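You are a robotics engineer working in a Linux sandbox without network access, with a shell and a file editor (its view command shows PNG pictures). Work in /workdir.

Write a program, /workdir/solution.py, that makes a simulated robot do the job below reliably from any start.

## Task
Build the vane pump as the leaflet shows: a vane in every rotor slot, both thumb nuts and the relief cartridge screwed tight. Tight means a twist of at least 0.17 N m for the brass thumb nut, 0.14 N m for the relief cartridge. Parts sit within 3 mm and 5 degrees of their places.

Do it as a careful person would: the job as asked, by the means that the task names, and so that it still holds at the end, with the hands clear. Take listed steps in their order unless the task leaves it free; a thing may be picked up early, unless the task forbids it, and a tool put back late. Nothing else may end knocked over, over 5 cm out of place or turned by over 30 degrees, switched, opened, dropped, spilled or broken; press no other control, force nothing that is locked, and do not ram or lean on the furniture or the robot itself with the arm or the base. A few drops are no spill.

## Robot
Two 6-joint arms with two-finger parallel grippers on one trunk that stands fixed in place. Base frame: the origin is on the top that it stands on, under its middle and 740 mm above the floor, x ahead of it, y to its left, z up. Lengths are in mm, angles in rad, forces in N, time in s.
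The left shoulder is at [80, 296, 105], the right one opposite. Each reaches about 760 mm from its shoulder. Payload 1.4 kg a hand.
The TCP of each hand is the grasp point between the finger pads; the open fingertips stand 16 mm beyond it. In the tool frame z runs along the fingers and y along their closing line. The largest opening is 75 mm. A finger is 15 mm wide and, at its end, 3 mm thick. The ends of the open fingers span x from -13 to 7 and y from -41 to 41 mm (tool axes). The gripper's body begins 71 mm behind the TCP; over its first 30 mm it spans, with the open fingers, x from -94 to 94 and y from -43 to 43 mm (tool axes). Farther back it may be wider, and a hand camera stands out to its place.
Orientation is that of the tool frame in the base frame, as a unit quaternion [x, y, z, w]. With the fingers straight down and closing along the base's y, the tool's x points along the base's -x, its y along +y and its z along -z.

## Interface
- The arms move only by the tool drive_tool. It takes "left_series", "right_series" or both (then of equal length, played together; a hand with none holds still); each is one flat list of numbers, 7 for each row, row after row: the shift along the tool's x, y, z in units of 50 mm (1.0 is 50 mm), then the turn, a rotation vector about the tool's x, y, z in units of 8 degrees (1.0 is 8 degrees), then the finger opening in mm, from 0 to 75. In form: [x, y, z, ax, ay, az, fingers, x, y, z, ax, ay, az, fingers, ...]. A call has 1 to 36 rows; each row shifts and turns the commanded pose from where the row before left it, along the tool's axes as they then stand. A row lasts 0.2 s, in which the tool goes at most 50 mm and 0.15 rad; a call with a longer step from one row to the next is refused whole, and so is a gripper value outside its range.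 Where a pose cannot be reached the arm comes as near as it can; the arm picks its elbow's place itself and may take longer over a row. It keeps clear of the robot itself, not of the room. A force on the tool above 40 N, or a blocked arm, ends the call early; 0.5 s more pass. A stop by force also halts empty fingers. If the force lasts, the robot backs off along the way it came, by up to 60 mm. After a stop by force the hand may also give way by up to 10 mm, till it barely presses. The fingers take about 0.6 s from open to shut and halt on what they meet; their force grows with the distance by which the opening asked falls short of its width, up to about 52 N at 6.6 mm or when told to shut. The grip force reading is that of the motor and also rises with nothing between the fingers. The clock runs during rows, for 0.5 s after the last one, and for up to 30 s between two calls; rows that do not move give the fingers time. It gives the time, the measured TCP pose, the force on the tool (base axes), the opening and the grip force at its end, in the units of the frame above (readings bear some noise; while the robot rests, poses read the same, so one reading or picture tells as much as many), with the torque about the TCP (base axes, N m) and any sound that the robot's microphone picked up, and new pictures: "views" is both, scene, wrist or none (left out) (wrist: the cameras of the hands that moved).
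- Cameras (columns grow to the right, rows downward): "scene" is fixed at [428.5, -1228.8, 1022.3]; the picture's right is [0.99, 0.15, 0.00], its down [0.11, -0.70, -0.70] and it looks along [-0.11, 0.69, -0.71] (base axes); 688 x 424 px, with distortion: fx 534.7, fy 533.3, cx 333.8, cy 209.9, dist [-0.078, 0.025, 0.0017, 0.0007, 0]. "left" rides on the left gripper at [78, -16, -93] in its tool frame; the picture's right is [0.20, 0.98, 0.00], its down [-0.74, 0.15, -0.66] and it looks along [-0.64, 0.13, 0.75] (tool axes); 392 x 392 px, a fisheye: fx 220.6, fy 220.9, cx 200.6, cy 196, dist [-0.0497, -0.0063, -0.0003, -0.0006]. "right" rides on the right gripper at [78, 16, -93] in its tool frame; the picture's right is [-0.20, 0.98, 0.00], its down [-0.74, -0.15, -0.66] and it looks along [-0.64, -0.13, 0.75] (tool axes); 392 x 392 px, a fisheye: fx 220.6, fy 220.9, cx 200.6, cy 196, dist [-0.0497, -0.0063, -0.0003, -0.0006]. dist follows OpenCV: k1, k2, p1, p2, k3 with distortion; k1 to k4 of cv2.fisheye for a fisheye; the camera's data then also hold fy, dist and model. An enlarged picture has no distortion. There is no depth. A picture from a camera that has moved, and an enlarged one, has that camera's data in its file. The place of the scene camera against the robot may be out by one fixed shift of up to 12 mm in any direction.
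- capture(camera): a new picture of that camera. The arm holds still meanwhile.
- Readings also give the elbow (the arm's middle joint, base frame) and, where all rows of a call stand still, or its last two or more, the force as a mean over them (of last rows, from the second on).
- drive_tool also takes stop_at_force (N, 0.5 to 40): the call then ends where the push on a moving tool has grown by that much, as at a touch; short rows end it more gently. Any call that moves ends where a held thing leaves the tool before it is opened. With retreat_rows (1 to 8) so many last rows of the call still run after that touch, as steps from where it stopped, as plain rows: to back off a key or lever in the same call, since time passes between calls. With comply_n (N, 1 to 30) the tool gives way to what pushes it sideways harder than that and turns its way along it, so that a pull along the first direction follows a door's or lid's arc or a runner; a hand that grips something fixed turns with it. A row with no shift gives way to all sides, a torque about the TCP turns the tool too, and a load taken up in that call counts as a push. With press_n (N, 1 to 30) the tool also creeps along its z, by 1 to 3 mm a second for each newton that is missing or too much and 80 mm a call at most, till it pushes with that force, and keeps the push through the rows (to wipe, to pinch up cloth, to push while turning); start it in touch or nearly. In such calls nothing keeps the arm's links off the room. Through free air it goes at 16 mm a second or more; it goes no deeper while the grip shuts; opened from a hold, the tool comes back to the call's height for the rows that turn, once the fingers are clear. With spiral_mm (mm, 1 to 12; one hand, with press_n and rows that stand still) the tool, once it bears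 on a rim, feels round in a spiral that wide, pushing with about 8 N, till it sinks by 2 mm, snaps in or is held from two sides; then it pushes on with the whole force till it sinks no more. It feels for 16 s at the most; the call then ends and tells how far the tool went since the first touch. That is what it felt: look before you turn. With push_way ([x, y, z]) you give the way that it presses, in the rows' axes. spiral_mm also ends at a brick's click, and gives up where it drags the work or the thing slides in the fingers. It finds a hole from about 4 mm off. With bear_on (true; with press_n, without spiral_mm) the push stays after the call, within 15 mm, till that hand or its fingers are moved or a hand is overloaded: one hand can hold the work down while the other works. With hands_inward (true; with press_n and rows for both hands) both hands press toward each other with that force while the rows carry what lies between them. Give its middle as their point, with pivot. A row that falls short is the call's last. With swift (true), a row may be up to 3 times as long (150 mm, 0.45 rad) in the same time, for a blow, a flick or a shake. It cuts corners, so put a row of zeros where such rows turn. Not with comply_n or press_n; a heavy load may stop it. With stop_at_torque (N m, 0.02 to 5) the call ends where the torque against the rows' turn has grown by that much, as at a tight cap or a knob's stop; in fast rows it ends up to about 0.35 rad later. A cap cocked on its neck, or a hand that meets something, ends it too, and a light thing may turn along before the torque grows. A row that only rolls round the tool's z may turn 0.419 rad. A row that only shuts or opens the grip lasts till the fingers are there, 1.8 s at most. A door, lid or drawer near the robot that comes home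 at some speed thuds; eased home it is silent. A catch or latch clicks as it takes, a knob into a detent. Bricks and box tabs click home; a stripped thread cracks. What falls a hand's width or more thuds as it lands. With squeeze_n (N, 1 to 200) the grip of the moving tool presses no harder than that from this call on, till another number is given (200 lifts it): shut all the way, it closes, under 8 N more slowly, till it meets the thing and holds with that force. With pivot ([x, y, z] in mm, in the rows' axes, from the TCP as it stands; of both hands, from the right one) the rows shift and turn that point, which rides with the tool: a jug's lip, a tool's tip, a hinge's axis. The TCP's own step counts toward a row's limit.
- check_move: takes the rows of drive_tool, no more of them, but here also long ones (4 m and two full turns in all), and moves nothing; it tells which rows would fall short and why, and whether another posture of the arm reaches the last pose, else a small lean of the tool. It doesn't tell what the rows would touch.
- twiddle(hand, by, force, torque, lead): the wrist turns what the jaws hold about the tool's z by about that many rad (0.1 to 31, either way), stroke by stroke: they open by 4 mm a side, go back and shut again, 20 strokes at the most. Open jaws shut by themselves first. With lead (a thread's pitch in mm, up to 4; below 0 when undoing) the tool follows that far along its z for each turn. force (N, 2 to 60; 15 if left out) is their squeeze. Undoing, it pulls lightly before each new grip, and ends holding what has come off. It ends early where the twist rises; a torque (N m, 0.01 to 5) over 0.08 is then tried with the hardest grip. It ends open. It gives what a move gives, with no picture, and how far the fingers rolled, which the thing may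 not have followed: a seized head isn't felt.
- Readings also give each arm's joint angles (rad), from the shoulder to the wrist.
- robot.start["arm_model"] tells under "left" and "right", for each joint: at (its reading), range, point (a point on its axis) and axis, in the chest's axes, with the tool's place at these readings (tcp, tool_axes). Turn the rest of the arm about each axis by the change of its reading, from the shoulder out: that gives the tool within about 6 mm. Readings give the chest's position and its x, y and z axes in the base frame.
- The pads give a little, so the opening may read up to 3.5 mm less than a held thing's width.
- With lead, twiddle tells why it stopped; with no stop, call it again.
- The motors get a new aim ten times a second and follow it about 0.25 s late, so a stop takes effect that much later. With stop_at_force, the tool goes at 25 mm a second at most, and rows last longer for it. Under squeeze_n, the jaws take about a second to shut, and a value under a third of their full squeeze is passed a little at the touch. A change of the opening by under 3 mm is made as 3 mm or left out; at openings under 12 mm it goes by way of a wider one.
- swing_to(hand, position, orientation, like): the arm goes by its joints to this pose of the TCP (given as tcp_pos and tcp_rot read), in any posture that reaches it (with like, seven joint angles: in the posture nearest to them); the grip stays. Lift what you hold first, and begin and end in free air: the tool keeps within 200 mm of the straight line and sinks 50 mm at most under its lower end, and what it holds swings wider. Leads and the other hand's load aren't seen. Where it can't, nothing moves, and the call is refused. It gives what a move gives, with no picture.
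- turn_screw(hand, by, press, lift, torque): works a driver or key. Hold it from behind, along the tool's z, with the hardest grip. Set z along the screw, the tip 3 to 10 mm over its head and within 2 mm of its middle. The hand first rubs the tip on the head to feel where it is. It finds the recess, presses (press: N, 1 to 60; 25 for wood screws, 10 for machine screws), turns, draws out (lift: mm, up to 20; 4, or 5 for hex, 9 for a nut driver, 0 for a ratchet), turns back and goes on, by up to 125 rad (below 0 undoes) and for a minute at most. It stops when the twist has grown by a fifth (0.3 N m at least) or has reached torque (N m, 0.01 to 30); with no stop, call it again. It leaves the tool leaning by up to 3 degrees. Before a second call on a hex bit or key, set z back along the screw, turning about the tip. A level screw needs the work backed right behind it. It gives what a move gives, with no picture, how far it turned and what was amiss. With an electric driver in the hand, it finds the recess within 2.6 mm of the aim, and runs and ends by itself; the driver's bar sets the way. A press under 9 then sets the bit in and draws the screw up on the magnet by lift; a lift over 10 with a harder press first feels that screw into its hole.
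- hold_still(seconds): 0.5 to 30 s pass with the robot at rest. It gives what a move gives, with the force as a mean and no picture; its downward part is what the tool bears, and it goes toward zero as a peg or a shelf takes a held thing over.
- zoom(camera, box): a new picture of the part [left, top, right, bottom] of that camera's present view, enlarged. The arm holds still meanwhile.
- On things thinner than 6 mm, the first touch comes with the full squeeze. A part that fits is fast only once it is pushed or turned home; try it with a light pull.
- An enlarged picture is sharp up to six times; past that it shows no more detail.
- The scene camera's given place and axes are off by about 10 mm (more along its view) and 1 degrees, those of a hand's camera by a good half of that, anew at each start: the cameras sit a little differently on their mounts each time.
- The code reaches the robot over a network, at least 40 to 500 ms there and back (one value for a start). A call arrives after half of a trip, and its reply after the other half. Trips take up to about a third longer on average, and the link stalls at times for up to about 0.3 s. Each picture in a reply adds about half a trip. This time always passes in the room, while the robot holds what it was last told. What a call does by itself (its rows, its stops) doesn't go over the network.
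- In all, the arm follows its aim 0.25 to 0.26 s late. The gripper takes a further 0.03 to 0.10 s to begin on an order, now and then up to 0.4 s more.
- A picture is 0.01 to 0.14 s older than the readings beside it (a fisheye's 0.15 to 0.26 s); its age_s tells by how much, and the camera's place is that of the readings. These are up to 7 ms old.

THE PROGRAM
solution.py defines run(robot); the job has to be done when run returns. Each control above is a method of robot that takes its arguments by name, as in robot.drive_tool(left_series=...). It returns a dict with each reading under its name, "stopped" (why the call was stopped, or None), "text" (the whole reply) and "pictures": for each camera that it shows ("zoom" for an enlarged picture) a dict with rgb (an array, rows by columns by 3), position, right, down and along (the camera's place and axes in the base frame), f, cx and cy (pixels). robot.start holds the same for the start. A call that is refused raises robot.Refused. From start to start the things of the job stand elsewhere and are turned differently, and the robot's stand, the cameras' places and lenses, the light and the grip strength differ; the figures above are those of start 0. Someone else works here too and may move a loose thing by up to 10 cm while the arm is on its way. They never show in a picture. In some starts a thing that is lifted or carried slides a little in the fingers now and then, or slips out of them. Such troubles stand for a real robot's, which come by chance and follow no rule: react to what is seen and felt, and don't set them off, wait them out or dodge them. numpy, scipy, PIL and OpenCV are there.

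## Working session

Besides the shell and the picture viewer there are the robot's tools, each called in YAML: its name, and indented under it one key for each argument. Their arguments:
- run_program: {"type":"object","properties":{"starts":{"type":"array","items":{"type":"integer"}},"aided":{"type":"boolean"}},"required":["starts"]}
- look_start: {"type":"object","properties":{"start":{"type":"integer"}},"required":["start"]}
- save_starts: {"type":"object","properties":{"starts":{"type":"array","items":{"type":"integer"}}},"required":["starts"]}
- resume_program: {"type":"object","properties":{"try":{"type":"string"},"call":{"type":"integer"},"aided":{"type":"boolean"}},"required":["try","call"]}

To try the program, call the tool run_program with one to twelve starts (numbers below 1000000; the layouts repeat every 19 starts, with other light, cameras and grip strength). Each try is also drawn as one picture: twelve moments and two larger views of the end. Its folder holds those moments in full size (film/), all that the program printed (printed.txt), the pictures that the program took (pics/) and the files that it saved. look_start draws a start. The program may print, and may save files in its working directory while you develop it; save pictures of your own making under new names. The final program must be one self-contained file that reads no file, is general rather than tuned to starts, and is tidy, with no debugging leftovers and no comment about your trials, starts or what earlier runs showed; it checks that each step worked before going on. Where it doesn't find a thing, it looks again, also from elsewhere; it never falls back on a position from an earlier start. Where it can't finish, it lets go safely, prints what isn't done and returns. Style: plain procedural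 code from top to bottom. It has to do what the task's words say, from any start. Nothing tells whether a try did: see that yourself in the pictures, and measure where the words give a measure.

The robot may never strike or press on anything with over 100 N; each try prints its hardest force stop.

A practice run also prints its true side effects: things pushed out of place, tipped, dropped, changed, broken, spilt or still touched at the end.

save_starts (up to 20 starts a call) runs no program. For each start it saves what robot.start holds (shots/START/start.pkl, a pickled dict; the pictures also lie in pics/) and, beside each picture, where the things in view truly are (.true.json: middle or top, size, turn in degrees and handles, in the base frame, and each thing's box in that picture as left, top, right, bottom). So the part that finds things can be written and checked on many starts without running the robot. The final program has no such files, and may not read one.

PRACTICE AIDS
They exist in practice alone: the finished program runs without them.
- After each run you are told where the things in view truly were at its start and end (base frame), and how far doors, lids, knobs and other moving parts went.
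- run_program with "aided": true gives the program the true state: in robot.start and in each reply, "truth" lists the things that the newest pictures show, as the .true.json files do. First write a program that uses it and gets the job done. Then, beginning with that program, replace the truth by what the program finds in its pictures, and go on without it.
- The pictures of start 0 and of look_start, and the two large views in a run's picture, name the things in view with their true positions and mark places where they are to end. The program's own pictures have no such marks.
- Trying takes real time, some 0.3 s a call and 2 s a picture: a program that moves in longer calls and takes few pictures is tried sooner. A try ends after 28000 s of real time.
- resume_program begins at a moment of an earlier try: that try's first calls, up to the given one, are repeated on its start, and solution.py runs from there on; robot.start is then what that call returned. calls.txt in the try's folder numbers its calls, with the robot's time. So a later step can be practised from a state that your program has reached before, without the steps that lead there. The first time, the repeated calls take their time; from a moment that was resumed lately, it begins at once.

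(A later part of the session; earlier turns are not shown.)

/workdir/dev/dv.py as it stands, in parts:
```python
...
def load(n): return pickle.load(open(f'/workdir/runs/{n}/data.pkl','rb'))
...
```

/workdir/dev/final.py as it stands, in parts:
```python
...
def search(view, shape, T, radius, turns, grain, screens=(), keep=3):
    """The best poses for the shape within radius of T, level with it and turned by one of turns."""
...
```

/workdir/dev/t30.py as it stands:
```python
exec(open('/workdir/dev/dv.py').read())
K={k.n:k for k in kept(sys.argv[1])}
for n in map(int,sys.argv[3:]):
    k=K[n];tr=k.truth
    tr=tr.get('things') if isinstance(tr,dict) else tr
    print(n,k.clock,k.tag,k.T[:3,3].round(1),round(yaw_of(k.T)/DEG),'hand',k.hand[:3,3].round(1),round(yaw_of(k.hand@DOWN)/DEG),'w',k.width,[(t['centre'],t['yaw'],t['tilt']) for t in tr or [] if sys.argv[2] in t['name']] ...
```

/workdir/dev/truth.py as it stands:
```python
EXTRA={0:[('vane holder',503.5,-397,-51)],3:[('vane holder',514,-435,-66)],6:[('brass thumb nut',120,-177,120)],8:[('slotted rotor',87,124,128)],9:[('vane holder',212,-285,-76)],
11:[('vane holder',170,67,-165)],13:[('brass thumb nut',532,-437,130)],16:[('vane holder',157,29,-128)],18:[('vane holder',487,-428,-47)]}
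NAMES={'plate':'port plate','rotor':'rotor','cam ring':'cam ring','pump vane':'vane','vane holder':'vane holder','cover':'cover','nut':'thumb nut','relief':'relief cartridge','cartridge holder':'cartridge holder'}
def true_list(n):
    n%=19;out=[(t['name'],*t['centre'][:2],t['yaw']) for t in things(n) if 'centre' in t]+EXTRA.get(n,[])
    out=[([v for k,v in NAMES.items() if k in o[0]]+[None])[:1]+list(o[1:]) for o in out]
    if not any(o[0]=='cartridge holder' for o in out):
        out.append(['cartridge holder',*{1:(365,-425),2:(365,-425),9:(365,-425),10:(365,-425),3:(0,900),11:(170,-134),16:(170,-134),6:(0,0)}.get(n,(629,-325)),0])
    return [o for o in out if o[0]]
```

```bash
cd /workdir; cat > dev/t31.py <<'E'
import glob,sys,re,collections
S=collections.defaultdict(list)
for f in sorted(sum([glob.glob('/workdir/runs/%s_*/log.txt'%p) for p in sys.argv[1:]],[])):
    step=None;n=collections.Counter()
    for l in open(f):
        m=re.search(r'STEP (\d+) ',l)
        if m: step=int(m[1])
        if ' dipped ' in l and 'entry 8 ' not in l: n[step]+=1
    print(f.split('/')[3],' '.join('%d'%n[k] for k in range(2,17)))
E
python dev/t31.py 033 038; python dev/t30.py 038_start135 "relief cart" 270 271 274 275 280 281 284 285 288 289 292 293 302 303 306 307 312 313 336 337 339
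```

```text
033_start100 1 1 1 1 1 1 1 1 1 1 1 1 1 1 1
033_start102 1 2 1 1 1 1 1 1 1 1 1 1 1 1 1
033_start103 1 1 1 1 1 1 1 1 1 1 1 1 1 1 1
033_start106 1 2 1 1 1 1 1 1 1 1 1 1 1 1 1
033_start108 1 1 1 1 1 1 1 1 1 1 1 1 1 1 1
033_start110 1 1 1 1 1 1 1 1 1 1 1 1 1 0 0
033_start111 1 1 1 1 2 1 1 1 1 1 1 1 1 1 1
033_start112 1 1 1 1 1 1 1 1 1 1 1 1 1 1 1
033_start113 1 1 1 1 1 1 1 1 1 1 1 1 1 1 1
033_start130 1 1 1 1 1 1 1 1 1 1 1 1 1 1 1
033_start95 1 1 1 1 1 1 1 1 1 1 1 1 1 1 4
033_start99 1 2 1 1 1 1 1 1 1 1 1 1 1 1 1
038_start134 1 2 1 1 1 1 1 1 1 1 1 1 1 1 1
038_start135 1 1 1 1 1 1 1 1 1 1 1 1 1 1 13
038_start136 1 1 1 1 1 1 1 1 1 1 1 0 0 0 0
038_start137 1 2 1 1 1 1 1 1 1 1 1 2 1 1 1
038_start140 1 2 1 1 1 1 1 1 1 1 1 1 1 1 1
038_start142 1 1 1 1 1 1 1 1 1 1 7 1 1 1 6
038_start143 1 1 1 1 1 1 1 1 1 1 1 1 1 1 2
038_start144 1 1 1 1 1 1 1 1 1 1 1 1 1 1 1
038_start145 1 1 1 1 1 1 1 1 1 1 1 1 1 1 1
038_start148 1 1 1 1 1 1 1 1 1 1 1 1 1 1 1
038_start149 1 3 1 1 1 1 1 1 1 1 1 1 1 1 3
038_start151 1 1 1 1 1 1 1 1 1 1 1 1 1 1 1
270 1976.0 held relief cartridge [ 296.7 -249.9   68.7] 91 hand [ 295.9 -258.7   78. ] -94 w 24.4 [([294.0, -251.0, 57.0], -94.0, 0)]
271 1976.0 pump [ 297.4 -158.6   -1.8] -90 hand [ 295.9 -258.7   78. ] -94 w 24.4 [([294.0, -251.0, 57.0], -94.0, 0)]
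274 1993.9 held relief cartridge [ 296.5 -250.3   68.3] 90 hand [ 295.7 -259.1   77.7] -95 w 24.4 [([294.0, -252.0, 57.0], -95.0, 1)]
275 1993.9 pump [ 297.1 -158.4   -1.4] -90 hand [ 295.7 -259.1   77.7] -95 w 24.4 [([294.0, -252.0, 57.0], -95.0, 1)]
280 2016.7 held relief cartridge [ 296.7 -250.1   69.3] 90 hand [ 295.8 -258.8   78.4] -95 w 24.4 [([294.0, -251.0, 58.0], -94.0, 1)]
281 2016.7 pump [ 297.2 -158.5   -2.1] -90 hand [ 295.8 -258.8   78.4] -95 w 24.4 [([294.0, -251.0, 58.0], -94.0, 1)]
284 2033.1 held relief cartridge [ 297.  -250.    69.9] 90 hand [ 296.2 -258.8   79.1] -95 w 24.4 [([295.0, -251.0, 58.0], -94.0, 1)]
285 2033.1 pump [ 297.  -158.5   -1.7] -90 hand [ 296.2 -258.8   79.1] -95 w 24.4 [([295.0, -251.0, 58.0], -94.0, 1)]
288 2051.6 held relief cartridge [ 296.7 -249.8   69.9] 90 hand [ 295.9 -258.6   79.2] -95 w 24.4 [([295.0, -251.0, 58.0], -94.0, 1)]
289 2051.6 pump [ 296.8 -158.4   -1.6] -90 hand [ 295.9 -258.6   79.2] -95 w 24.4 [([295.0, -251.0, 58.0], -94.0, 1)]
292 2068.4 held relief cartridge [ 297.  -250.3   68.4] 90 hand [ 296.2 -259.    77.7] -95 w 24.4 [([295.0, -252.0, 57.0], -95.0, 0)]
293 2068.4 pump [ 297.1 -158.4   -1.6] -90 hand [ 296.2 -259.    77.7] -95 w 24.4 [([295.0, -252.0, 57.0], -95.0, 0)]
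302 2144.8 held relief cartridge [ 297.  -250.3   69.5] 90 hand [ 297.4 -259.    79.2] -86 w 24.4 [([295.0, -251.0, 57.0], -88.0, 0)]
303 2144.8 pump [ 297.3 -158.9   -1.1] -90 hand [ 297.4 -259.    79.2] -86 w 24.4 [([295.0, -251.0, 57.0], -88.0, 0)]
306 2160.2 held relief cartridge [ 297.  -250.5   69.8] 90 hand [ 297.4 -259.3   79.4] -86 w 24.4 [([295.0, -252.0, 58.0], -89.0, 0)]
307 2160.2 pump [ 297.  -158.6   -0.9] -90 hand [ 297.4 -259.3   79.4] -86 w 24.4 [([295.0, -252.0, 58.0], -89.0, 0)]
312 2181.1 held relief cartridge [ 296.8 -250.1   69.3] 89 hand [ 297.3 -258.8   78.9] -87 w 24.4 [([294.0, -251.0, 57.0], -89.0, 0)]
313 2181.1 pump [ 297.3 -158.5   -1. ] -90 hand [ 297.3 -258.8   78.9] -87 w 24.4 [([294.0, -251.0, 57.0], -89.0, 0)]
336 2312.1 held relief cartridge [ 296.7 -250.2   69.1] 90 hand [ 296.  -258.3   80. ] -94 w 24.4 [([294.0, -251.0, 57.0], -94.0, 1)]
337 2312.1 pump [ 297.5 -158.6   -1.3] -90 hand [ 296.  -258.3   80. ] -94 w 24.4 [([294.0, -251.0, 57.0], -94.0, 1)]
339 2322.7 seated relief cartridge [ 296.5 -251.2   21.6] 89 hand [ 299.  -260.5   97.2] -96 w 33.3 [([295.0, -252.0, 44.0], -95.0, 0)]
```

```bash
cd /workdir; grep -h "plan vane" runs/033*/log.txt runs/038*/log.txt | awk '{printf "%d\n",$5+0.5}' | sort -n | uniq -c; for k in "port plate" "rotor" "cam ring" "cover" "relief"; do echo $k; grep -h "plan $k" runs/033*/log.txt runs/038*/log.txt | sed 's/.*tilt //' | awk '{printf "%d\n",$1+0.5}' | sort -n | uniq -c | tr '\n' ';'; echo; done; for r in runs/033*/ runs/038*/; do echo $r; awk '/STEP 16/,0' $r/log.txt | grep "plan\|dipped\|lowered" | head -8 | cut -c1-130; done | head -150
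```

```text
    155 0
     31 10
      4 20
      3 28
      1 40
port plate
     25 0;      1 10;      1 28;
rotor
     23 0;      2 40;
cam ring
     21 0;      2 10;      1 20;      1 28;
cover
     16 0;      3 10;      1 20;      2 28;      1 35;      4 44;
relief
     17 35;      8 44;
runs/033_start100/
1527.2 plan relief cartridge tilt 35.0 [-0.6   0.6   1.66  0.76  0.6  -1.78] [ 0.29 -0.2   2.53 -0.14  0.08  0.06]
1563.8 dipped [ 9.97 -0.1   0.15 -0.01  0.02 -0.  ] entry 14.7 [-1.7, 0.0, 1.8]
1565.2 lowered [ 4.94 -0.17  0.33 -0.01  0.03 -0.01] [-3.0, -0.8, 2.6]
runs/033_start102/
1503.0 plan relief cartridge tilt 44.00000000000003 [ 0.99 -0.28  2.62  0.04  0.14  0.14] [-0.34  0.46  1.85  1.15  0.75 -1.12]
1544.1 dipped [ 7.78  0.1  -0.24 -0.   -0.01 -0.02] entry 14.7 [-3.3, 1.2, 0.5]
runs/033_start103/
1356.8 plan relief cartridge tilt 35.00000000000003 [-0.   -0.21  2.47  0.3   0.01  0.01] [-0.16  0.37  2.08  0.91  0.94 -1.3 ]
1387.8 dipped [12.36  0.4  -0.82 -0.   -0.02 -0.02] entry 14.7 [-4.4, 0.9, 3.2]
1389.1 lowered [ 6.57  0.16 -0.99 -0.01 -0.03 -0.04] [-3.1, 0.2, 1.2]
runs/033_start106/
1479.2 plan relief cartridge tilt 44.00000000000003 [-0.99  0.21  2.11  0.15  0.41  0.46] [-1.15  0.45  1.85  1.2   0.73 -1.07]
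1512.1 dipped [10.56  0.07 -0.11 -0.   -0.01 -0.01] entry 14.7 [-0.8, 2.9, 0.8]
1513.5 lowered [ 5.07 -0.22 -0.11 -0.01 -0.01 -0.03] [-1.5, 3.2, 0.2]
runs/033_start108/
1435.9 plan relief cartridge tilt 35.0 [-0.28  0.57  1.74  1.38  0.2  -0.48] [ 0.34 -0.36  2.63 -0.09  0.04  0.02]
1469.8 dipped [8.81 0.2  0.23 0.01 0.02 0.  ] entry 14.7 [-2.0, -0.4, 0.8]
1471.2 lowered [4.33 0.18 0.19 0.01 0.03 0.  ] [-3.0, -1.2, 1.6]
runs/033_start110/
runs/033_start111/
2110.3 plan relief cartridge tilt 44.00000000000003 [ 0.   -0.3   2.64  0.08 -0.   -0.  ] [-1.09  0.47  1.84  1.12  0.76 -1.16]
2157.5 dipped [ 9.48 -0.45 -0.09 -0.   -0.   -0.01] entry 14.7 [-1.1, 1.9, 0.8]
2159.1 lowered [ 6.14 -0.52 -0.09 -0.   -0.01 -0.02] [-2.1, 3.8, 1.1]
runs/033_start112/
1568.0 plan relief cartridge tilt 35.00000000000003 [ 0.84 -0.65  2.69  0.72 -0.48 -0.86] [-0.36  0.59  1.8   1.23  0.87 -0.98]
1620.2 dipped [ 9.29 -0.19 -0.41 -0.01 -0.02 -0.03] entry 14.7 [-3.3, 1.3, 0.5]
1621.9 lowered [ 5.13 -0.03 -0.59 -0.01 -0.02 -0.04] [-2.7, 1.3, 0.8]
runs/033_start113/
1426.9 plan relief cartridge tilt 35.0 [-1.07  0.63  1.63  1.34  0.45 -0.79] [ 0.   -0.42  2.62  0.01  0.31  0.22]
1469.2 dipped [ 6.49  0.25  0.23 -0.01  0.03 -0.01] entry 14.7 [-2.6, -0.3, 0.3]
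runs/033_start130/
2007.2 plan relief cartridge tilt 44.00000000000003 [ 0.   -0.31  2.63  0.1  -0.   -0.  ] [-1.09  0.47  1.84  1.11  0.76 -1.16]
2055.6 dipped [11.08  0.33  0.73  0.01 -0.01 -0.01] entry 14.7 [0.8, 1.9, 1.4]
2057.2 lowered [ 5.75  0.13  1.02  0.01 -0.02 -0.02] [-0.1, 3.4, 0.6]
runs/033_start95/
1432.6 plan relief cartridge tilt 35.00000000000003 [-0.18  0.78  1.16  1.13  0.6   1.44] [-0.36  0.59  1.78  1.24  0.87 -0.99]
1470.7 dipped [12.45 -0.29 -0.29 -0.01 -0.01 -0.02] entry 14.7 [-2.7, 0.2, 2.6]
1472.1 lowered [12.09 -0.63 -0.89 -0.02 -0.04 -0.04] [-3.9, 0.7, 3.7]
1484.0 dipped [12.53  0.32 -0.53 -0.   -0.01 -0.  ] entry 14.7 [-2.1, 0.9, 3.6]
1485.4 lowered [11.94 -0.06 -0.78 -0.01 -0.03 -0.02] [-3.9, 0.3, 5.0]
1497.9 dipped [12.23 -0.1  -0.82 -0.01 -0.01 -0.01] entry 14.7 [-3.2, 1.3, 2.8]
1499.3 lowered [11.77 -0.61 -0.62 -0.02 -0.04 -0.03] [-4.2, 1.0, 4.3]
1512.3 dipped [11.11  0.43 -0.6   0.   -0.   -0.01] entry 14.7 [-2.1, 1.4, 2.1]
runs/033_start99/
1460.8 plan relief cartridge tilt 35.0 [-0.67  0.79  1.33  0.94  0.6  -1.72] [-0.   -0.38  2.63 -0.02  0.32  0.23]
1512.8 dipped [ 9.22  0.34  1.41  0.01  0.01 -0.  ] entry 14.7 [-2.0, -0.2, 0.8]
1514.3 lowered [ 2.89  0.6   1.8   0.02  0.03 -0.01] [-2.6, -0.6, 0.6]
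runs/038_start134/
1416.8 plan relief cartridge tilt 35.0 [ 0.35  0.68  1.57  1.37 -0.43  0.74] [ 0.72 -0.71  2.75  0.17 -0.26 -0.2 ]
1448.7 dipped [ 8.41  0.32 -0.23  0.    0.03  0.02] entry 14.7 [-1.7, -1.7, -0.4]
1450.1 lowered [ 4.27  0.25  0.1  -0.    0.04  0.02] [-1.8, -3.1, 0.5]
runs/038_start135/
1936.4 plan relief cartridge tilt 35.00000000000003 [-1.27  0.1   2.17  0.37  0.36  0.56] [-0.51  0.37  2.17  1.21  0.8  -0.8 ]
1980.0 dipped [13.38  0.26 -0.8   0.01 -0.02 -0.02] entry 14.7 [-2.9, 1.0, 3.9]
1998.0 dipped [12.5   0.33 -0.06 -0.   -0.02 -0.01] entry 14.7 [-3.3, 0.7, 3.9]
1999.6 lowered [11.85 -0.62  0.38 -0.02 -0.05 -0.03] [-2.2, -0.6, 5.1]
2021.0 dipped [13.88  0.01 -0.63 -0.   -0.03 -0.02] entry 14.7 [-2.3, 1.5, 4.0]
2040.0 dipped [13.27 -0.02 -0.1  -0.   -0.03 -0.02] entry 14.7 [-3.6, 1.3, 4.4]
2055.8 dipped [13.64 -0.05 -0.1  -0.01 -0.03 -0.02] entry 14.7 [-2.4, 1.3, 3.5]
2072.8 dipped [12.88 -0.4  -0.3  -0.   -0.02 -0.02] entry 14.7 [-2.7, 0.2, 3.4]
runs/038_start136/
runs/038_start137/
1647.9 plan relief cartridge tilt 35.0 [-0.66  0.8   1.32  0.93  0.6  -1.73] [ 0.01 -0.37  2.63 -0.05  0.31  0.22]
1701.7 dipped [ 5.84  0.39  0.28  0.01  0.03 -0.01] entry 14.7 [-3.3, -0.2, -0.7]
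runs/038_start140/
1503.5 plan relief cartridge tilt 44.00000000000003 [ 0.99 -0.31  2.61  0.09  0.13  0.14] [-0.35  0.46  1.84  1.16  0.75 -1.13]
1542.0 dipped [ 8.98  0.49  0.05 -0.    0.   -0.01] entry 14.7 [-2.4, 2.2, 1.4]
1543.3 lowered [ 3.91 -0.38  0.39  0.   -0.   -0.01] [-2.6, 2.2, 0.4]
runs/038_start142/
1739.3 plan relief cartridge tilt 35.00000000000003 [ 0.37 -0.29  2.51  0.49 -0.45 -0.75] [-0.06  0.46  2.    1.24  0.84 -0.87]
1774.3 dipped [12.47 -0.09 -0.56 -0.01 -0.02 -0.01] entry 14.7 [-0.7, 0.4, 3.7]
1775.7 lowered [11.69 -0.81 -0.41 -0.02 -0.04 -0.03] [-2.5, -1.1, 4.2]
1790.3 dipped [12.83 -0.03 -0.8  -0.01 -0.01 -0.02] entry 14.7 [-2.4, -1.0, 2.4]
1791.7 lowered [12.26 -0.89 -0.31 -0.02 -0.04 -0.06] [-2.0, -1.9, 4.4]
1812.3 dipped [12.7  -0.02 -1.27 -0.01 -0.01 -0.02] entry 14.7 [-3.1, -1.6, 4.4]
1813.7 lowered [12.08 -0.9  -0.45 -0.03 -0.04 -0.05] [-1.2, -1.7, 4.3]
1825.7 dipped [12.23  0.17 -0.76  0.   -0.02 -0.01] entry 14.7 [-2.5, -1.0, 3.4]
runs/038_start143/
1390.8 plan relief cartridge tilt 35.00000000000003 [-0.54  0.6   1.45  1.06  0.6   1.52] [-0.5   0.37  2.18  1.21  0.8  -0.8 ]
1426.6 dipped [13.6   0.2  -1.5  -0.01 -0.02 -0.01] entry 14.7 [-2.1, -0.9, 4.2]
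1445.7 dipped [ 8.39 -0.34  0.09 -0.   -0.01 -0.01] entry 14.7 [-1.3, 1.0, 1.5]
1447.1 lowered [ 4.93 -0.23  0.34 -0.   -0.01 -0.01] [-2.9, 1.1, 2.5]
runs/038_start144/
1667.3 plan relief cartridge tilt 44.00000000000003 [-1.21  0.24  2.03  0.3   0.54  0.67] [-1.15  0.44  1.84  1.21  0.74 -1.07]
1738.6 plan relief cartridge tilt 44.00000000000003 [ 0.33 -0.33  2.62  0.12  0.04  0.05] [-1.15  0.45  1.84  1.21  0.74 -1.07]
1775.1 dipped [ 8.22  0.45 -0.01  0.   -0.01 -0.  ] entry 14.7 [-1.1, 2.7, 0.4]
runs/038_start145/
1298.8 plan relief cartridge tilt 35.00000000000003 [-0.22  0.53  1.61  0.56  0.43  0.72] [-0.17  0.48  1.94  0.95  0.94 -1.29]
1335.8 dipped [ 9.56 -0.6  -0.18 -0.01 -0.   -0.02] entry 14.7 [-2.9, 1.2, 1.4]
1337.2 lowered [ 4.47 -0.52  0.2   0.   -0.   -0.02] [-5.6, 2.1, 2.1]
runs/038_start148/
1736.3 plan relief cartridge tilt 35.0 [-0.71  0.67  1.59  1.36  0.44 -0.76] [ 0.31 -0.38  2.62 -0.06  0.05  0.03]
1768.1 dipped [ 7.73  0.28 -0.02  0.    0.03 -0.01] entry 14.7 [-1.8, -0.3, 0.9]
runs/038_start149/
1884.3 plan relief cartridge tilt 44.00000000000003 [ 0.   -0.31  2.64  0.08 -0.   -0.  ] [-1.08  0.47  1.84  1.12  0.76 -1.16]
1929.3 dipped [13.72 -0.21 -0.34 -0.01 -0.01 -0.01] entry 14.7 [-1.7, 1.9, 3.7]
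1960.8 dipped [13.41 -0.22 -0.49 -0.   -0.   -0.01] entry 14.7 [-2.3, 2.9, 2.3]
1975.2 dipped [ 9.64  0.59 -0.09 -0.    0.   -0.01] entry 14.7 [0.0, 1.9, 1.2]
1976.7 lowered [ 7.09  0.21  0.02 -0.    0.   -0.02] [-1.0, 1.7, 0.7]
runs/038_start151/
1442.4 plan relief cartridge tilt 35.0 [-1.07  0.63  1.65  1.3   0.46 -0.8 ] [-0.   -0.4   2.64 -0.02  0.32  0.23]
1500.1 dipped [ 6.42  0.7   0.59 -0.    0.03 -0.01] entry 14.7 [-2.2, -0.4, -0.3]
```

```bash
cd /workdir; grep "relay\| drag " runs/02[5-9]*/log.txt runs/03*/log.txt | cut -c1-170 | sed 's/log.txt//;s/runs.//;s/000000000[0-9]*//'; cat dev/t21.py
```

```text
028_start59/: 855.1 relay thumb nut right tilt 10. 25 [ 1.13 -0.13  2.42  1.01  0.06 -0.28] [162.61 -18.09   0.  ]
029_start57/:1175.0 relay thumb nut right tilt 19.99999999999997 25 [-0.58  1.04  0.69  1.08  0.07  0.22] [162.61 -18.09   0.  ]
029_start57/:1541.6 relay relief cartridge right tilt 0.0 26 [ 0.05  0.95  0.85  1.34 -0.    1.23] [162.61 -18.09  12.09]
029_start60/:1883.8 relay thumb nut right tilt 40.0 25 [0.02 1.   0.87 0.57 0.01 0.01] [252.84 -70.19   0.  ]
029_start60/:2349.6 relay relief cartridge right tilt 35. 31 [-0.06  0.91  0.99  0.64  0.11  0.15] [252.84 -70.19  12.09]
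029_start60/:2487.9     sight_held:267 < set_down:228 < relay:79 < fetch:97 < fit_part:154 < fit_cartridge:147 < attempt:49
029_start61/:1344.3 relay cover left tilt 0.0 60 [-0.61 -0.3   2.51  0.95 -0.    0.73] [162.61 -18.09   0.  ]
029_start61/:1369.8     sight_or_lose:253 < pick:93 < relay:78 < fetch:97 < fit_part:154 < stack:171 < attempt:49
029_start61/:1459.2 relay cover left tilt 0.0 60 [-0.22 -0.08  2.34  0.89  0.    0.33] [162.61 -18.09   0.  ]
029_start64/: 990.8 relay thumb nut right tilt 10. 25 [-0.29  0.94  0.92  1.22 -0.17  1.97] [162.61 -18.09   0.  ]
029_start64/:1327.8 relay relief cartridge right tilt 40.0 31 [-0.37  1.04  0.78  0.67  0.27  0.34] [210.   -40.19  12.09]
029_start64/:1351.7     pick:103 < relay:78 < fetch:97 < fit_part:154 < fit_cartridge:147 < attempt:49
029_start65/: 275.9 relay rotor left tilt 0.0 42 [-1.42 -0.09  2.32  0.91 -0.    0.06] [135.24 -93.27   0.  ]
029_start66/: 546.8 relay vane right tilt 28.0 4 [ 0.05  0.24  2.14  1.26 -0.09  0.16] [ 218.14 -229.02    3.36]
029_start66/: 612.7 relay vane right tilt 0.0 11 [-0.16 -0.49  2.55  1.08 -0.   -1.13] [ 206.73 -357.08    4.25]
029_start66/: 686.8     set_down:226 < relay:79 < fetch:97 < fit_part:154 < fit_vane:200 < attempt:49
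029_start66/: 761.2 relay vane right tilt 28.0 4 [ 0.37  0.21  2.18  1.25  0.05 -0.11] [ 242.37 -346.53    4.07]
029_start66/: 803.9     set_down:226 < relay:79 < fetch:97 < fit_part:154 < fit_vane:200 < attempt:49
029_start70/:1286.6 relay thumb nut right tilt 10. 25 [-0.    1.    0.8   1.3   0.17 -1.86] [162.61 -18.09   0.  ]
029_start70/:1323.6     travel:209 < pick:85 < relay:78 < fetch:97 < start_nut:119 < fit_nut:140 < attempt:49
029_start70/:1337.2 relay thumb nut right tilt 19.99999999999997 25 [0.13 0.89 0.95 0.95 0.04 0.1 ] [162.61 -18.09   0.  ]
029_start70/:1821.5 relay relief cartridge right tilt 40.0 26 [-0.18  1.14  0.59  0.71 -0.05 -0.06] [ 285.17 -430.     12.09]
029_start74/:1198.3 relay thumb nut right tilt 10. 25 [ 0.13  1.02  0.77  1.32 -0.17  1.79] [162.61 -18.09   0.  ]
029_start74/:1230.4     line:222 < pick:91 < relay:78 < fetch:97 < start_nut:119 < fit_nut:140 < attempt:49
029_start74/:1245.8 relay thumb nut right tilt 10. 25 [-0.14  0.98  0.84  1.28  0.17 -1.86] [162.61 -18.09   0.  ]
029_start74/:1291.2     pick:97 < relay:78 < fetch:97 < start_nut:119 < fit_nut:140 < attempt:49
029_start74/:1304.5 relay thumb nut right tilt 19.99999999999997 25 [ 0.    0.87  1.    0.93 -0.06 -0.15] [112.09  -4.56   0.  ]
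029_start75/:2012.0 relay relief cartridge right tilt 0.0 26 [-0.16  0.93  0.89  1.31 -0.01 -0.91] [162.61 -18.09  12.09]
029_start87/: 834.7 relay thumb nut left tilt 10. 25 [-1.33  0.03  2.27  0.94 -0.15  0.94] [360. 300.   0.]
029_start87/:1622.2 relay relief cartridge right tilt 19.99999999999997 26 [ 2.26 -0.47  2.7   0.78 -0.31  2.02] [329.97 -21.74  12.09]
031_start54/: 696.8 relay vane right tilt 10. 11 [ 1.38  0.14  2.02  0.83 -0.09 -0.52] [218.26  54.83   3.64]
031_start58/: 732.1 relay cover left tilt 0.0 60 [0.17 0.22 2.02 0.92 0.01 0.4 ] [148.93 -55.68   0.  ]
031_start58/:1433.6 relay relief cartridge right tilt 0.0 26 [-0.05  0.47  1.66  1.01  0.   -0.5 ] [ 316.05 -254.85   12.09]
031_start62/: 630.6 relay thumb nut right tilt 28.0 25 [ 0.18  1.1   0.65  0.94 -0.1  -0.18] [112.09  -4.56   0.  ]
031_start62/: 651.3     sight_or_lose:260 < pick:88 < relay:115 < fetch:137 < start_nut:119 < fit_nut:140 < attempt:49
031_start62/: 677.6 relay thumb nut right tilt 35. 25 [-0.26  1.03  0.77  0.75 -0.16 -0.23] [162.61 -18.09   0.  ]
031_start62/:1059.8 relay thumb nut right tilt 28.0 25 [0.14 1.21 0.45 1.09 0.16 0.33] [112.09  -4.56   0.  ]
031_start62/:1080.5     line:227 < pick:93 < relay:115 < fetch:137 < start_nut:119 < fit_nut:140 < attempt:49
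031_start62/:1092.0 relay thumb nut right tilt 28.0 25 [ 0.19  1.23  0.42  1.1  -0.09 -0.18] [112.09  -4.56   0.  ]
031_start62/:1114.9     sight_or_lose:260 < pick:94 < relay:115 < fetch:137 < start_nut:119 < fit_nut:140 < attempt:49
031_start62/:1165.6 relay thumb nut right tilt 35. 25 [0.16 0.98 0.86 0.71 0.05 0.08] [112.09  -4.56   0.  ]
031_start69/: 974.2 relay thumb nut right tilt 35. 25 [0.12 1.09 0.67 0.78 0.03 0.04] [112.09  -4.56   0.  ]
031_start69/:1347.0 relay relief cartridge right tilt 10. 26 [-0.1   0.87  0.97  1.16  0.11  0.69] [162.61 -18.09  12.09]
031_start73/: 801.5 relay vane left tilt 28.0 11 [-1.29  0.03  2.16  0.66 -0.41 -0.94] [164.94  -5.3    5.6 ]
031_start78/: 780.9 relay thumb nut right tilt 10. 25 [ 1.13 -0.12  2.42  1.01  0.06 -0.28] [162.61 -18.09   0.  ]
031_start79/:1003.7 relay thumb nut right tilt 35. 25 [0.02 1.16 0.51 0.85 0.01 0.02] [112.09  -4.56   0.  ]
031_start79/:1031.5     pick:98 < relay:115 < fetch:137 < start_nut:119 < fit_nut:140 < attempt:49
031_start79/:1042.9 relay thumb nut right tilt 40.0 25 [0.02 0.99 0.88 0.57 0.01 0.02] [112.09  -4.56   0.  ]
031_start79/:1397.0 relay relief cartridge right tilt 19.99999999999997 26 [-0.08  1.05  0.65  1.14  0.18  0.53] [ 289.81 -492.84   12.09]
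031_start85/: 730.7 relay vane right tilt 28.0 4 [ 0.08  0.23  2.14  1.25 -0.09  0.16] [ 217.28 -224.81    3.55]
031_start85/: 776.9     set_down:238 < relay:116 < fetch:137 < fit_part:194 < fit_vane:240 < attempt:49
031_start85/: 884.0 relay cover left tilt 0.0 60 [ 0.22 -0.13  2.38  0.9   0.01  0.29] [148.93 -55.68   0.  ]
031_start91/: 725.9 relay cover left tilt 0.0 60 [-0.27 -0.24  2.47  0.92 -0.    0.74] [162.61 -18.09   0.  ]
033_start100/: 767.6 relay thumb nut right tilt 35. 25 [0.17 0.93 0.95 0.66 0.06 0.08] [141.48 -17.46   0.  ]
033_start100/:1130.8 relay thumb nut right tilt 35. 25 [-0.25  1.02  0.77  0.76 -0.16 -0.23] [188.55 -39.39   0.  ]
033_start102/: 617.4     travel:225 < park:78 < relay:107 < fetch:136 < fit_part:193 < stack:210 < attempt:49
033_start102/: 682.7     approach:44 < relay:110 < fetch:136 < fit_part:193 < stack:210 < attempt:49
033_start102/:1084.0 relay thumb nut right tilt 10. 25 [-0.29  0.93  0.91  1.23 -0.17  1.96] [170.31 -18.13   0.  ]
033_start102/:1423.2 relay relief cartridge right tilt 40.0 31 [-0.37  1.03  0.77  0.69  0.27  0.34] [218.6  -40.81  12.09]
033_start102/:1449.8     pick:99 < relay:114 < fetch:136 < fit_part:193 < fit_cartridge:154 < attempt:49
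033_start102/:1460.6 relay relief cartridge right tilt 44. 31 [-0.38  0.94  0.97  0.51  0.3   0.33] [219.   -40.88  12.09]
033_start103/:1259.9 relay relief cartridge right tilt 44. 44 [ 0.03  0.99  0.86  0.59 -0.34 -0.39] [ 348.47 -454.71   12.09]
033_start103/:1288.3     sight_held:301 < pick:112 < relay:114 < fetch:136 < fit_part:193 < fit_cartridge:154 < attempt:49
033_start103/:1316.5 relay relief cartridge right tilt 0.0 26 [-0.29  0.45  1.65  1.04  0.   -1.67] [ 389.13 -304.79   12.09]
033_start106/:1051.9 relay thumb nut right tilt 0.0 25 [ 0.67  0.56  1.54  1.05 -0.    0.49] [183.82 -17.03   0.  ]
033_start106/:1427.3 relay relief cartridge right tilt 19.99999999999997 26 [ 2.31 -0.47  2.68  0.78 -0.33  1.99] [337.45 -19.84  12.09]
033_start108/:1017.6 relay thumb nut right tilt 10. 25 [-0.    1.    0.78  1.31  0.17 -1.85] [127.28  -5.14   0.  ]
033_start108/:1382.0 relay relief cartridge right tilt 44. 26 [-0.18  0.99  0.9   0.49 -0.05 -0.05] [ 295.32 -300.39   12.09]
033_start110/: 712.3 relay cover left tilt 0.0 60 [-0.24 -0.27  2.47  0.95 -0.    0.73] [129.88  -1.75   0.  ]
033_start110/:1125.9 relay thumb nut right tilt 35. 25 [-0.19  0.93  0.92  0.69  0.09  0.14] [128.69   2.19   0.  ]
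033_start111/: 957.4 relay vane right tilt 10. 11 [ 1.44  0.14  2.02  0.84 -0.09 -0.53] [209.97  61.37   3.37]
033_start111/:1135.1 drag 1.05 1.57 [ 0.18  1.15  0.92  0.02 -0.07  1.53]
033_start111/:1625.5 relay thumb nut right tilt 0.0 25 [ 0.41  0.3   1.9   0.94 -0.   -0.81] [115.5   91.04   0.  ]
033_start111/:2059.0 relay relief cartridge left tilt 0.0 26 [-0.58  0.92  0.89  1.33  0.    0.12] [340.78 297.8   12.09]
033_start112/:1135.0 relay thumb nut right tilt 10. 25 [ 0.14  1.03  0.74  1.33 -0.17  1.79] [169.37 -20.83   0.  ]
033_start113/:1370.8 relay relief cartridge right tilt 10. 26 [-0.11  0.78  1.07  1.18 -0.15 -0.96] [ 301.45 -491.24   12.09]
033_start130/: 874.9 relay vane right tilt 0.0 11 [ 1.39  0.29  1.85  1.   -0.   -0.49] [210.1   61.84   3.52]
033_start130/:1051.0 drag 1.05 1.57 [ 0.18  1.16  0.91  0.02 -0.07  1.53]
033_start130/:1544.8 relay thumb nut right tilt 0.0 25 [ 0.41  0.3   1.9   0.93 -0.   -0.82] [115.12  90.5    0.  ]
033_start130/:1958.0 relay relief cartridge left tilt 0.0 26 [-0.58  0.91  0.91  1.32  0.    0.12] [340.5  297.7   12.09]
033_start95/:1065.1 relay thumb nut right tilt 19.99999999999997 25 [-0.58  1.05  0.65  1.11  0.07  0.22] [165.   -18.49   0.  ]
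033_start99/: 706.7 relay cover left tilt 0.0 60 [-0.62 -0.31  2.52  0.94  0.    0.73] [169.36 -17.75   0.  ]
038_start134/: 671.6 relay cover left tilt 0.0 60 [0.14 0.22 2.01 0.93 0.   0.41] [159.74 -56.05   0.  ]
038_start134/:1368.3 relay relief cartridge right tilt 0.0 26 [-0.07  0.45  1.66  1.04  0.   -0.5 ] [ 371.34 -302.26   12.09]
038_start135/:1487.3 relay thumb nut right tilt 10. 25 [ 1.02 -0.17  2.45  1.02  0.09 -0.45] [169.02 -14.12   0.  ]
038_start136/: 731.0 relay cover left tilt 0.0 60 [-2.04 -0.23  2.44  0.93 -0.02 -0.85] [165.69 -11.37   0.  ]
038_start136/: 765.1     sight_or_lose:266 < pick:95 < relay:114 < fetch:136 < fit_part:193 < stack:210 < attempt:49
038_start137/: 785.5 relay cover left tilt 0.0 60 [-0.62 -0.29  2.53  0.91  0.    0.74] [167.13 -20.46   0.  ]
038_start140/: 693.8 relay cover left tilt 0.0 60 [-1.6  -0.24  2.48  0.91 -0.01 -1.05] [170.73 -19.56   0.  ]
038_start140/:1112.1 relay thumb nut right tilt 10. 25 [-0.3   0.93  0.9   1.24 -0.17  1.97] [169.77 -15.29   0.  ]
038_start140/:1458.5 relay relief cartridge right tilt 40.0 31 [-0.38  1.03  0.76  0.7   0.28  0.34] [218.23 -37.61  12.09]
038_start142/: 769.5 relay vane right tilt 10. 4 [ 0.4  -0.1   2.3   1.12  0.03 -0.15] [ 232.75 -256.97    3.87]
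038_start142/: 829.8     set_down:239 < relay:115 < fetch:136 < fit_part:193 < fit_vane:239 < attempt:49
038_start142/:1014.0 relay cover left tilt 0.0 60 [ 0.21 -0.15  2.36  0.94  0.01  0.27] [164.73 -11.3    0.  ]
038_start144/: 825.4 relay thumb nut right tilt 10. 25 [ 1.46  0.61  1.48  1.1   0.17 -1.3 ] [387.13  31.2    0.  ]
038_start144/:1213.3 relay thumb nut right tilt 0.0 25 [ 0.74  0.43  1.74  0.98 -0.01  1.47] [182.18 -15.97   0.  ]
038_start144/:1605.2 relay relief cartridge right tilt 19.99999999999997 26 [ 2.3  -0.46  2.68  0.78 -0.33  1.99] [276.05 -60.35  12.09]
038_start144/:1697.0 relay relief cartridge left tilt 0.0 26 [-0.9   0.49  1.57  1.08 -0.    0.58] [347.95 405.97  12.09]
038_start145/: 942.3 relay thumb nut right tilt 35. 25 [0.12 1.08 0.67 0.78 0.03 0.04] [112.47  -1.42   0.  ]
038_start148/: 864.4 relay cover left tilt 0.0 60 [-0.23 -0.26  2.47  0.95 -0.    0.73] [131.59   1.93   0.  ]
038_start148/:1287.8 relay thumb nut right tilt 35. 25 [-0.2   0.93  0.92  0.69  0.1   0.14] [129.95   5.12   0.  ]
038_start148/:1681.4 relay relief cartridge right tilt 0.0 26 [0.23 0.59 1.44 1.12 0.   0.64] [ 359.73 -393.19   12.09]
038_start149/: 839.6 relay vane right tilt 10. 11 [ 1.44  0.14  2.01  0.84 -0.09 -0.52] [212.42  62.09   3.32]
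038_start149/: 962.9 drag 1.05 1.57 [ 0.18  1.17  0.88  0.05 -0.07  1.53]
038_start149/:1425.7 relay thumb nut right tilt 0.0 25 [ 0.41  0.3   1.9   0.94 -0.   -0.81] [115.77  89.99   0.  ]
038_start149/:1838.0 relay relief cartridge left tilt 0.0 26 [-0.58  0.92  0.9   1.32  0.    0.12] [341.07 296.87  12.09]
038_start151/:1368.4 relay relief cartridge right tilt 10. 26 [-0.05  0.91  0.87  1.26 -0.14 -0.9 ] [ 300.86 -491.12   12.09]
exec(open('/workdir/dev/dv.py').read())
exec(open('/workdir/dev/truth.py').read())
PL=pickle.load(open('/workdir/dev/pl.pkl','rb'))
PL[7]=(pose((322,-180,0),(0,0,-45*DEG)),pose((523,-108,0),(0,0,-36*DEG)))
PL[16]=PL[11]
FITS=pickle.load(open('/workdir/dev/fits.pkl','rb'))
def tl(G): return round(180-tilt_of(G)/DEG)
KN={k.name:k for k,*_ in SOUGHT}
def setup(n):
    st=pickle.load(open(f'/workdir/shots/{n}/start.pkl','rb'))
    world.robot=Record(check_move=lambda **k:{'text':'every row is in reach'});world.things=[];world.belief=np.zeros(21);world.arms=[new_arm('left',1,st),new_arm('right',-1,st)];take_reading(st)
    b=np.r_[0,0,0,USUAL_ERRORS,USUAL_ERRORS]
    for k,x in FITS.items():
        if int(k.split('start')[1])%19==n: b[(slice(3,12) if n in (11,16) else slice(12,21))]=x[3:12]
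    believe(b,np.eye(21))
    for a in world.arms: a.read=a.aim=tucked(a.side*.5);a.play*=0
    P=levelled(PL[n][0]);world.pump=new_thing(PUMP,P,0);world.leaflet=new_thing(LEAFLET,levelled(PL[n][1]),10)
    world.main,world.helper=sorted(world.arms,key=lambda a:norm(a.base-P[:3,3]))
    for name,x,y,yaw in true_list(n):
        if name=='vane': continue
        k=KN[name];T=pose((x,y,k.rest),(0,0,yaw*DEG))
        if k is LYING_CARTRIDGE: T=T@rot_z(PI)@shift(12)
        t=new_thing(k,T,1)
        if k is HOLDER:
            for S in IN_POCKET:
                v=new_thing(VANE,T@S,0);v.holder,v.seat=t,S
def go(thing,holder,seats,out):
    arm=world.main
    seats=[S@inv(thing.kind.turned) for S in seats]
    onward=onward_grasps(thing,holder,seats)
    c=next(takes(arm,thing,thing.T,onward),None);nm=thing.kind.name.split()[-1][:4]
    if c is None:
        for ms in (False,True):
            r=min(filter(None,[plan_relay(m,thing,onward,ms) for m in world.arms]),key=lambda p:p.price,default=None)
            if r: break
        if r is None: out.append(nm+':NONE%s'%thing.T[:2,3]);thing.fitted=True;return
        c=next(takes(arm,thing,r.put.seat,onward))
        out.append('%s:%s%s%d>%d'%(nm,r.mover.name[0].upper(),'*w%d*'%r.put.width if ms else '',tl(r.put.G),tl(c.G)))
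    else: out.append('%s:%d'%(nm if thing.kind is not VANE else 'v',tl(c.G)))
    S=inv(holder.T)@c.seat@thing.kind.turned
    thing.kind=thing.kind.upright or thing.kind
    thing.T=holder.T@S;thing.fitted=True;thing.doubt=0;thing.holder=holder;thing.seat=S
    if thing.kind.tight:
        try: out[-1]+='(%.1f)'%np.ptp(stroke_yaws(arm,thing))
        except Trouble: out[-1]+='(NOROOM)'
if __name__=='__main__':
  for n in ([int(a) for a in sys.argv[1:]] or sorted(PL)):
    setup(n);t0=time.time();out=[];pump=world.pump
    for k,h in ((PLATE,BODY_TOP),(ROTOR,PLATE_TOP),(RING,PLATE_TOP)):
        go(loose(k)[0],pump,[shift(0,0,h)@rot_z(a) for a in np.arange(0,6,k.period)],out)
    rotor=things_of(ROTOR)[0]
    while loose(VANE):
        vanes=loose(VANE);slots=[[S,S@rot_z(PI)] for S in IN_SLOT if not any(v.holder is rotor and norm((v.seat-S)[:2,3])<5 for v in fitted(VANE))]
        onward=[onward_grasps(vanes[0],rotor,s) for s in slots]
        best=[[next(takes(world.main,v,v.T,g),None) for g in onward] for v in vanes]
        prices=np.array([[t.price if t else 99 for t in row] for row in best])
        i,j=min(zip(*linear_sum_assignment(prices)),key=lambda p:prices[p])
        go(vanes[i],rotor,slots[j],out)
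    go(loose(COVER)[0],pump,[shift(0,0,RING_TOP)@rot_z(a) for a in (0,PI)],out)
    for x,t in zip((-40,40),loose(NUT)): go(t,pump,[shift(x,0,COVER_TOP)@rot_z(a*PI/6) for a in range(12)],out)
    go(loose(CARTRIDGE)[0],pump,[shift(PORT_X,0,PORT_FOOT)@rot_z(a*PI/8) for a in range(16)],out)
    print(n,' '.join(out),'%.0fs'%(time.time()-t0),flush=True)
```

```bash
cd /workdir; ls shots/6/pics; python - <<'E'
import json,glob
for f in glob.glob('/workdir/shots/6/pics/*.true.json'):
    for t in json.load(open(f))['things']: print(f[-20:],t['name'],t.get('centre',t.get('top')),t.get('yaw'),t.get('size'))
E
ls runs | grep "start6$\|start25$\|start44$"; ls runs/031_start44/film
```

```text
000_left.json
000_left.png
000_left.true.json
000_right.json
000_right.png
000_right.true.json
000_scene.json
000_scene.png
000_scene.true.json
/000_scene.true.json bronze port plate [647.0, 73.0, 4.0] 121.0 [100.0, 60.0, 8.0]
/000_scene.true.json cam ring [478.0, 159.0, 12.0] 113.0 [100.0, 60.0, 24.0]
/000_scene.true.json slotted rotor [719.0, -241.0, 12.0] -98.0 [42.0, 42.0, 24.0]
/000_scene.true.json pump vane [252.0, 148.0, 16.0] -50.0 [11.0, 4.0, 24.0]
/000_scene.true.json pump vane [278.0, 117.0, 16.0] -50.0 [11.0, 4.0, 24.0]
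/000_scene.true.json clear pump cover [528.0, -129.0, 6.0] 154.0 [100.0, 60.0, 12.0]
/000_scene.true.json brass thumb nut [343.0, -97.0, 7.0] 28.0 [25.0, 25.0, 13.0]
/000_scene.true.json relief cartridge [281.0, -113.0, 13.0] -95.0 [26.0, 26.0, 42.0]
/000_scene.true.json leaflet [537.0, -235.0, 142.0] -128.0 [420.0, 193.0, 265.0]
/000_scene.true.json vane holder [219.0, 94.0, 6.0] -140.0 [160.0, 70.0, 12.0]
/000_scene.true.json leaflet [470.0, -552.0, 133.0] 0.0 [420.0, 193.0, 265.0]
/000_right.true.json bronze port plate [647.0, 73.0, 4.0] 121.0 [100.0, 60.0, 8.0]
/000_right.true.json cam ring [478.0, 159.0, 12.0] 113.0 [100.0, 60.0, 24.0]
/000_right.true.json slotted rotor [719.0, -241.0, 12.0] -98.0 [42.0, 42.0, 24.0]
/000_right.true.json pump vane [252.0, 148.0, 16.0] -50.0 [11.0, 4.0, 24.0]
/000_right.true.json pump vane [278.0, 117.0, 16.0] -50.0 [11.0, 4.0, 24.0]
/000_right.true.json clear pump cover [528.0, -129.0, 6.0] 154.0 [100.0, 60.0, 12.0]
/000_right.true.json brass thumb nut [343.0, -97.0, 7.0] 28.0 [25.0, 25.0, 13.0]
/000_right.true.json relief cartridge [281.0, -113.0, 13.0] -95.0 [26.0, 26.0, 42.0]
/000_right.true.json leaflet [537.0, -235.0, 142.0] -128.0 [420.0, 193.0, 265.0]
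/000_right.true.json vane holder [219.0, 94.0, 6.0] -140.0 [160.0, 70.0, 12.0]
/000_right.true.json leaflet [470.0, -552.0, 133.0] 0.0 [420.0, 193.0, 265.0]
s/000_left.true.json bronze port plate [647.0, 73.0, 4.0] 121.0 [100.0, 60.0, 8.0]
s/000_left.true.json cam ring [478.0, 159.0, 12.0] 113.0 [100.0, 60.0, 24.0]
s/000_left.true.json slotted rotor [719.0, -241.0, 12.0] -98.0 [42.0, 42.0, 24.0]
s/000_left.true.json pump vane [252.0, 148.0, 16.0] -50.0 [11.0, 4.0, 24.0]
s/000_left.true.json pump vane [278.0, 117.0, 16.0] -50.0 [11.0, 4.0, 24.0]
s/000_left.true.json clear pump cover [528.0, -129.0, 6.0] 154.0 [100.0, 60.0, 12.0]
s/000_left.true.json brass thumb nut [343.0, -97.0, 7.0] 28.0 [25.0, 25.0, 13.0]
s/000_left.true.json relief cartridge [281.0, -113.0, 13.0] -95.0 [26.0, 26.0, 42.0]
s/000_left.true.json leaflet [537.0, -235.0, 142.0] -128.0 [420.0, 193.0, 265.0]
s/000_left.true.json vane holder [219.0, 94.0, 6.0] -140.0 [160.0, 70.0, 12.0]
s/000_left.true.json leaflet [470.0, -552.0, 133.0] 0.0 [420.0, 193.0, 265.0]
021_start25
030_start25
031_start44
00_0s.png
01_51s.png
02_87s.png
03_133s.png
04_207s.png
05_262s.png
06_364s.png
07_463s.png
08_644s.png
09_886s.png
10_985s.png
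11_1132s.png
```

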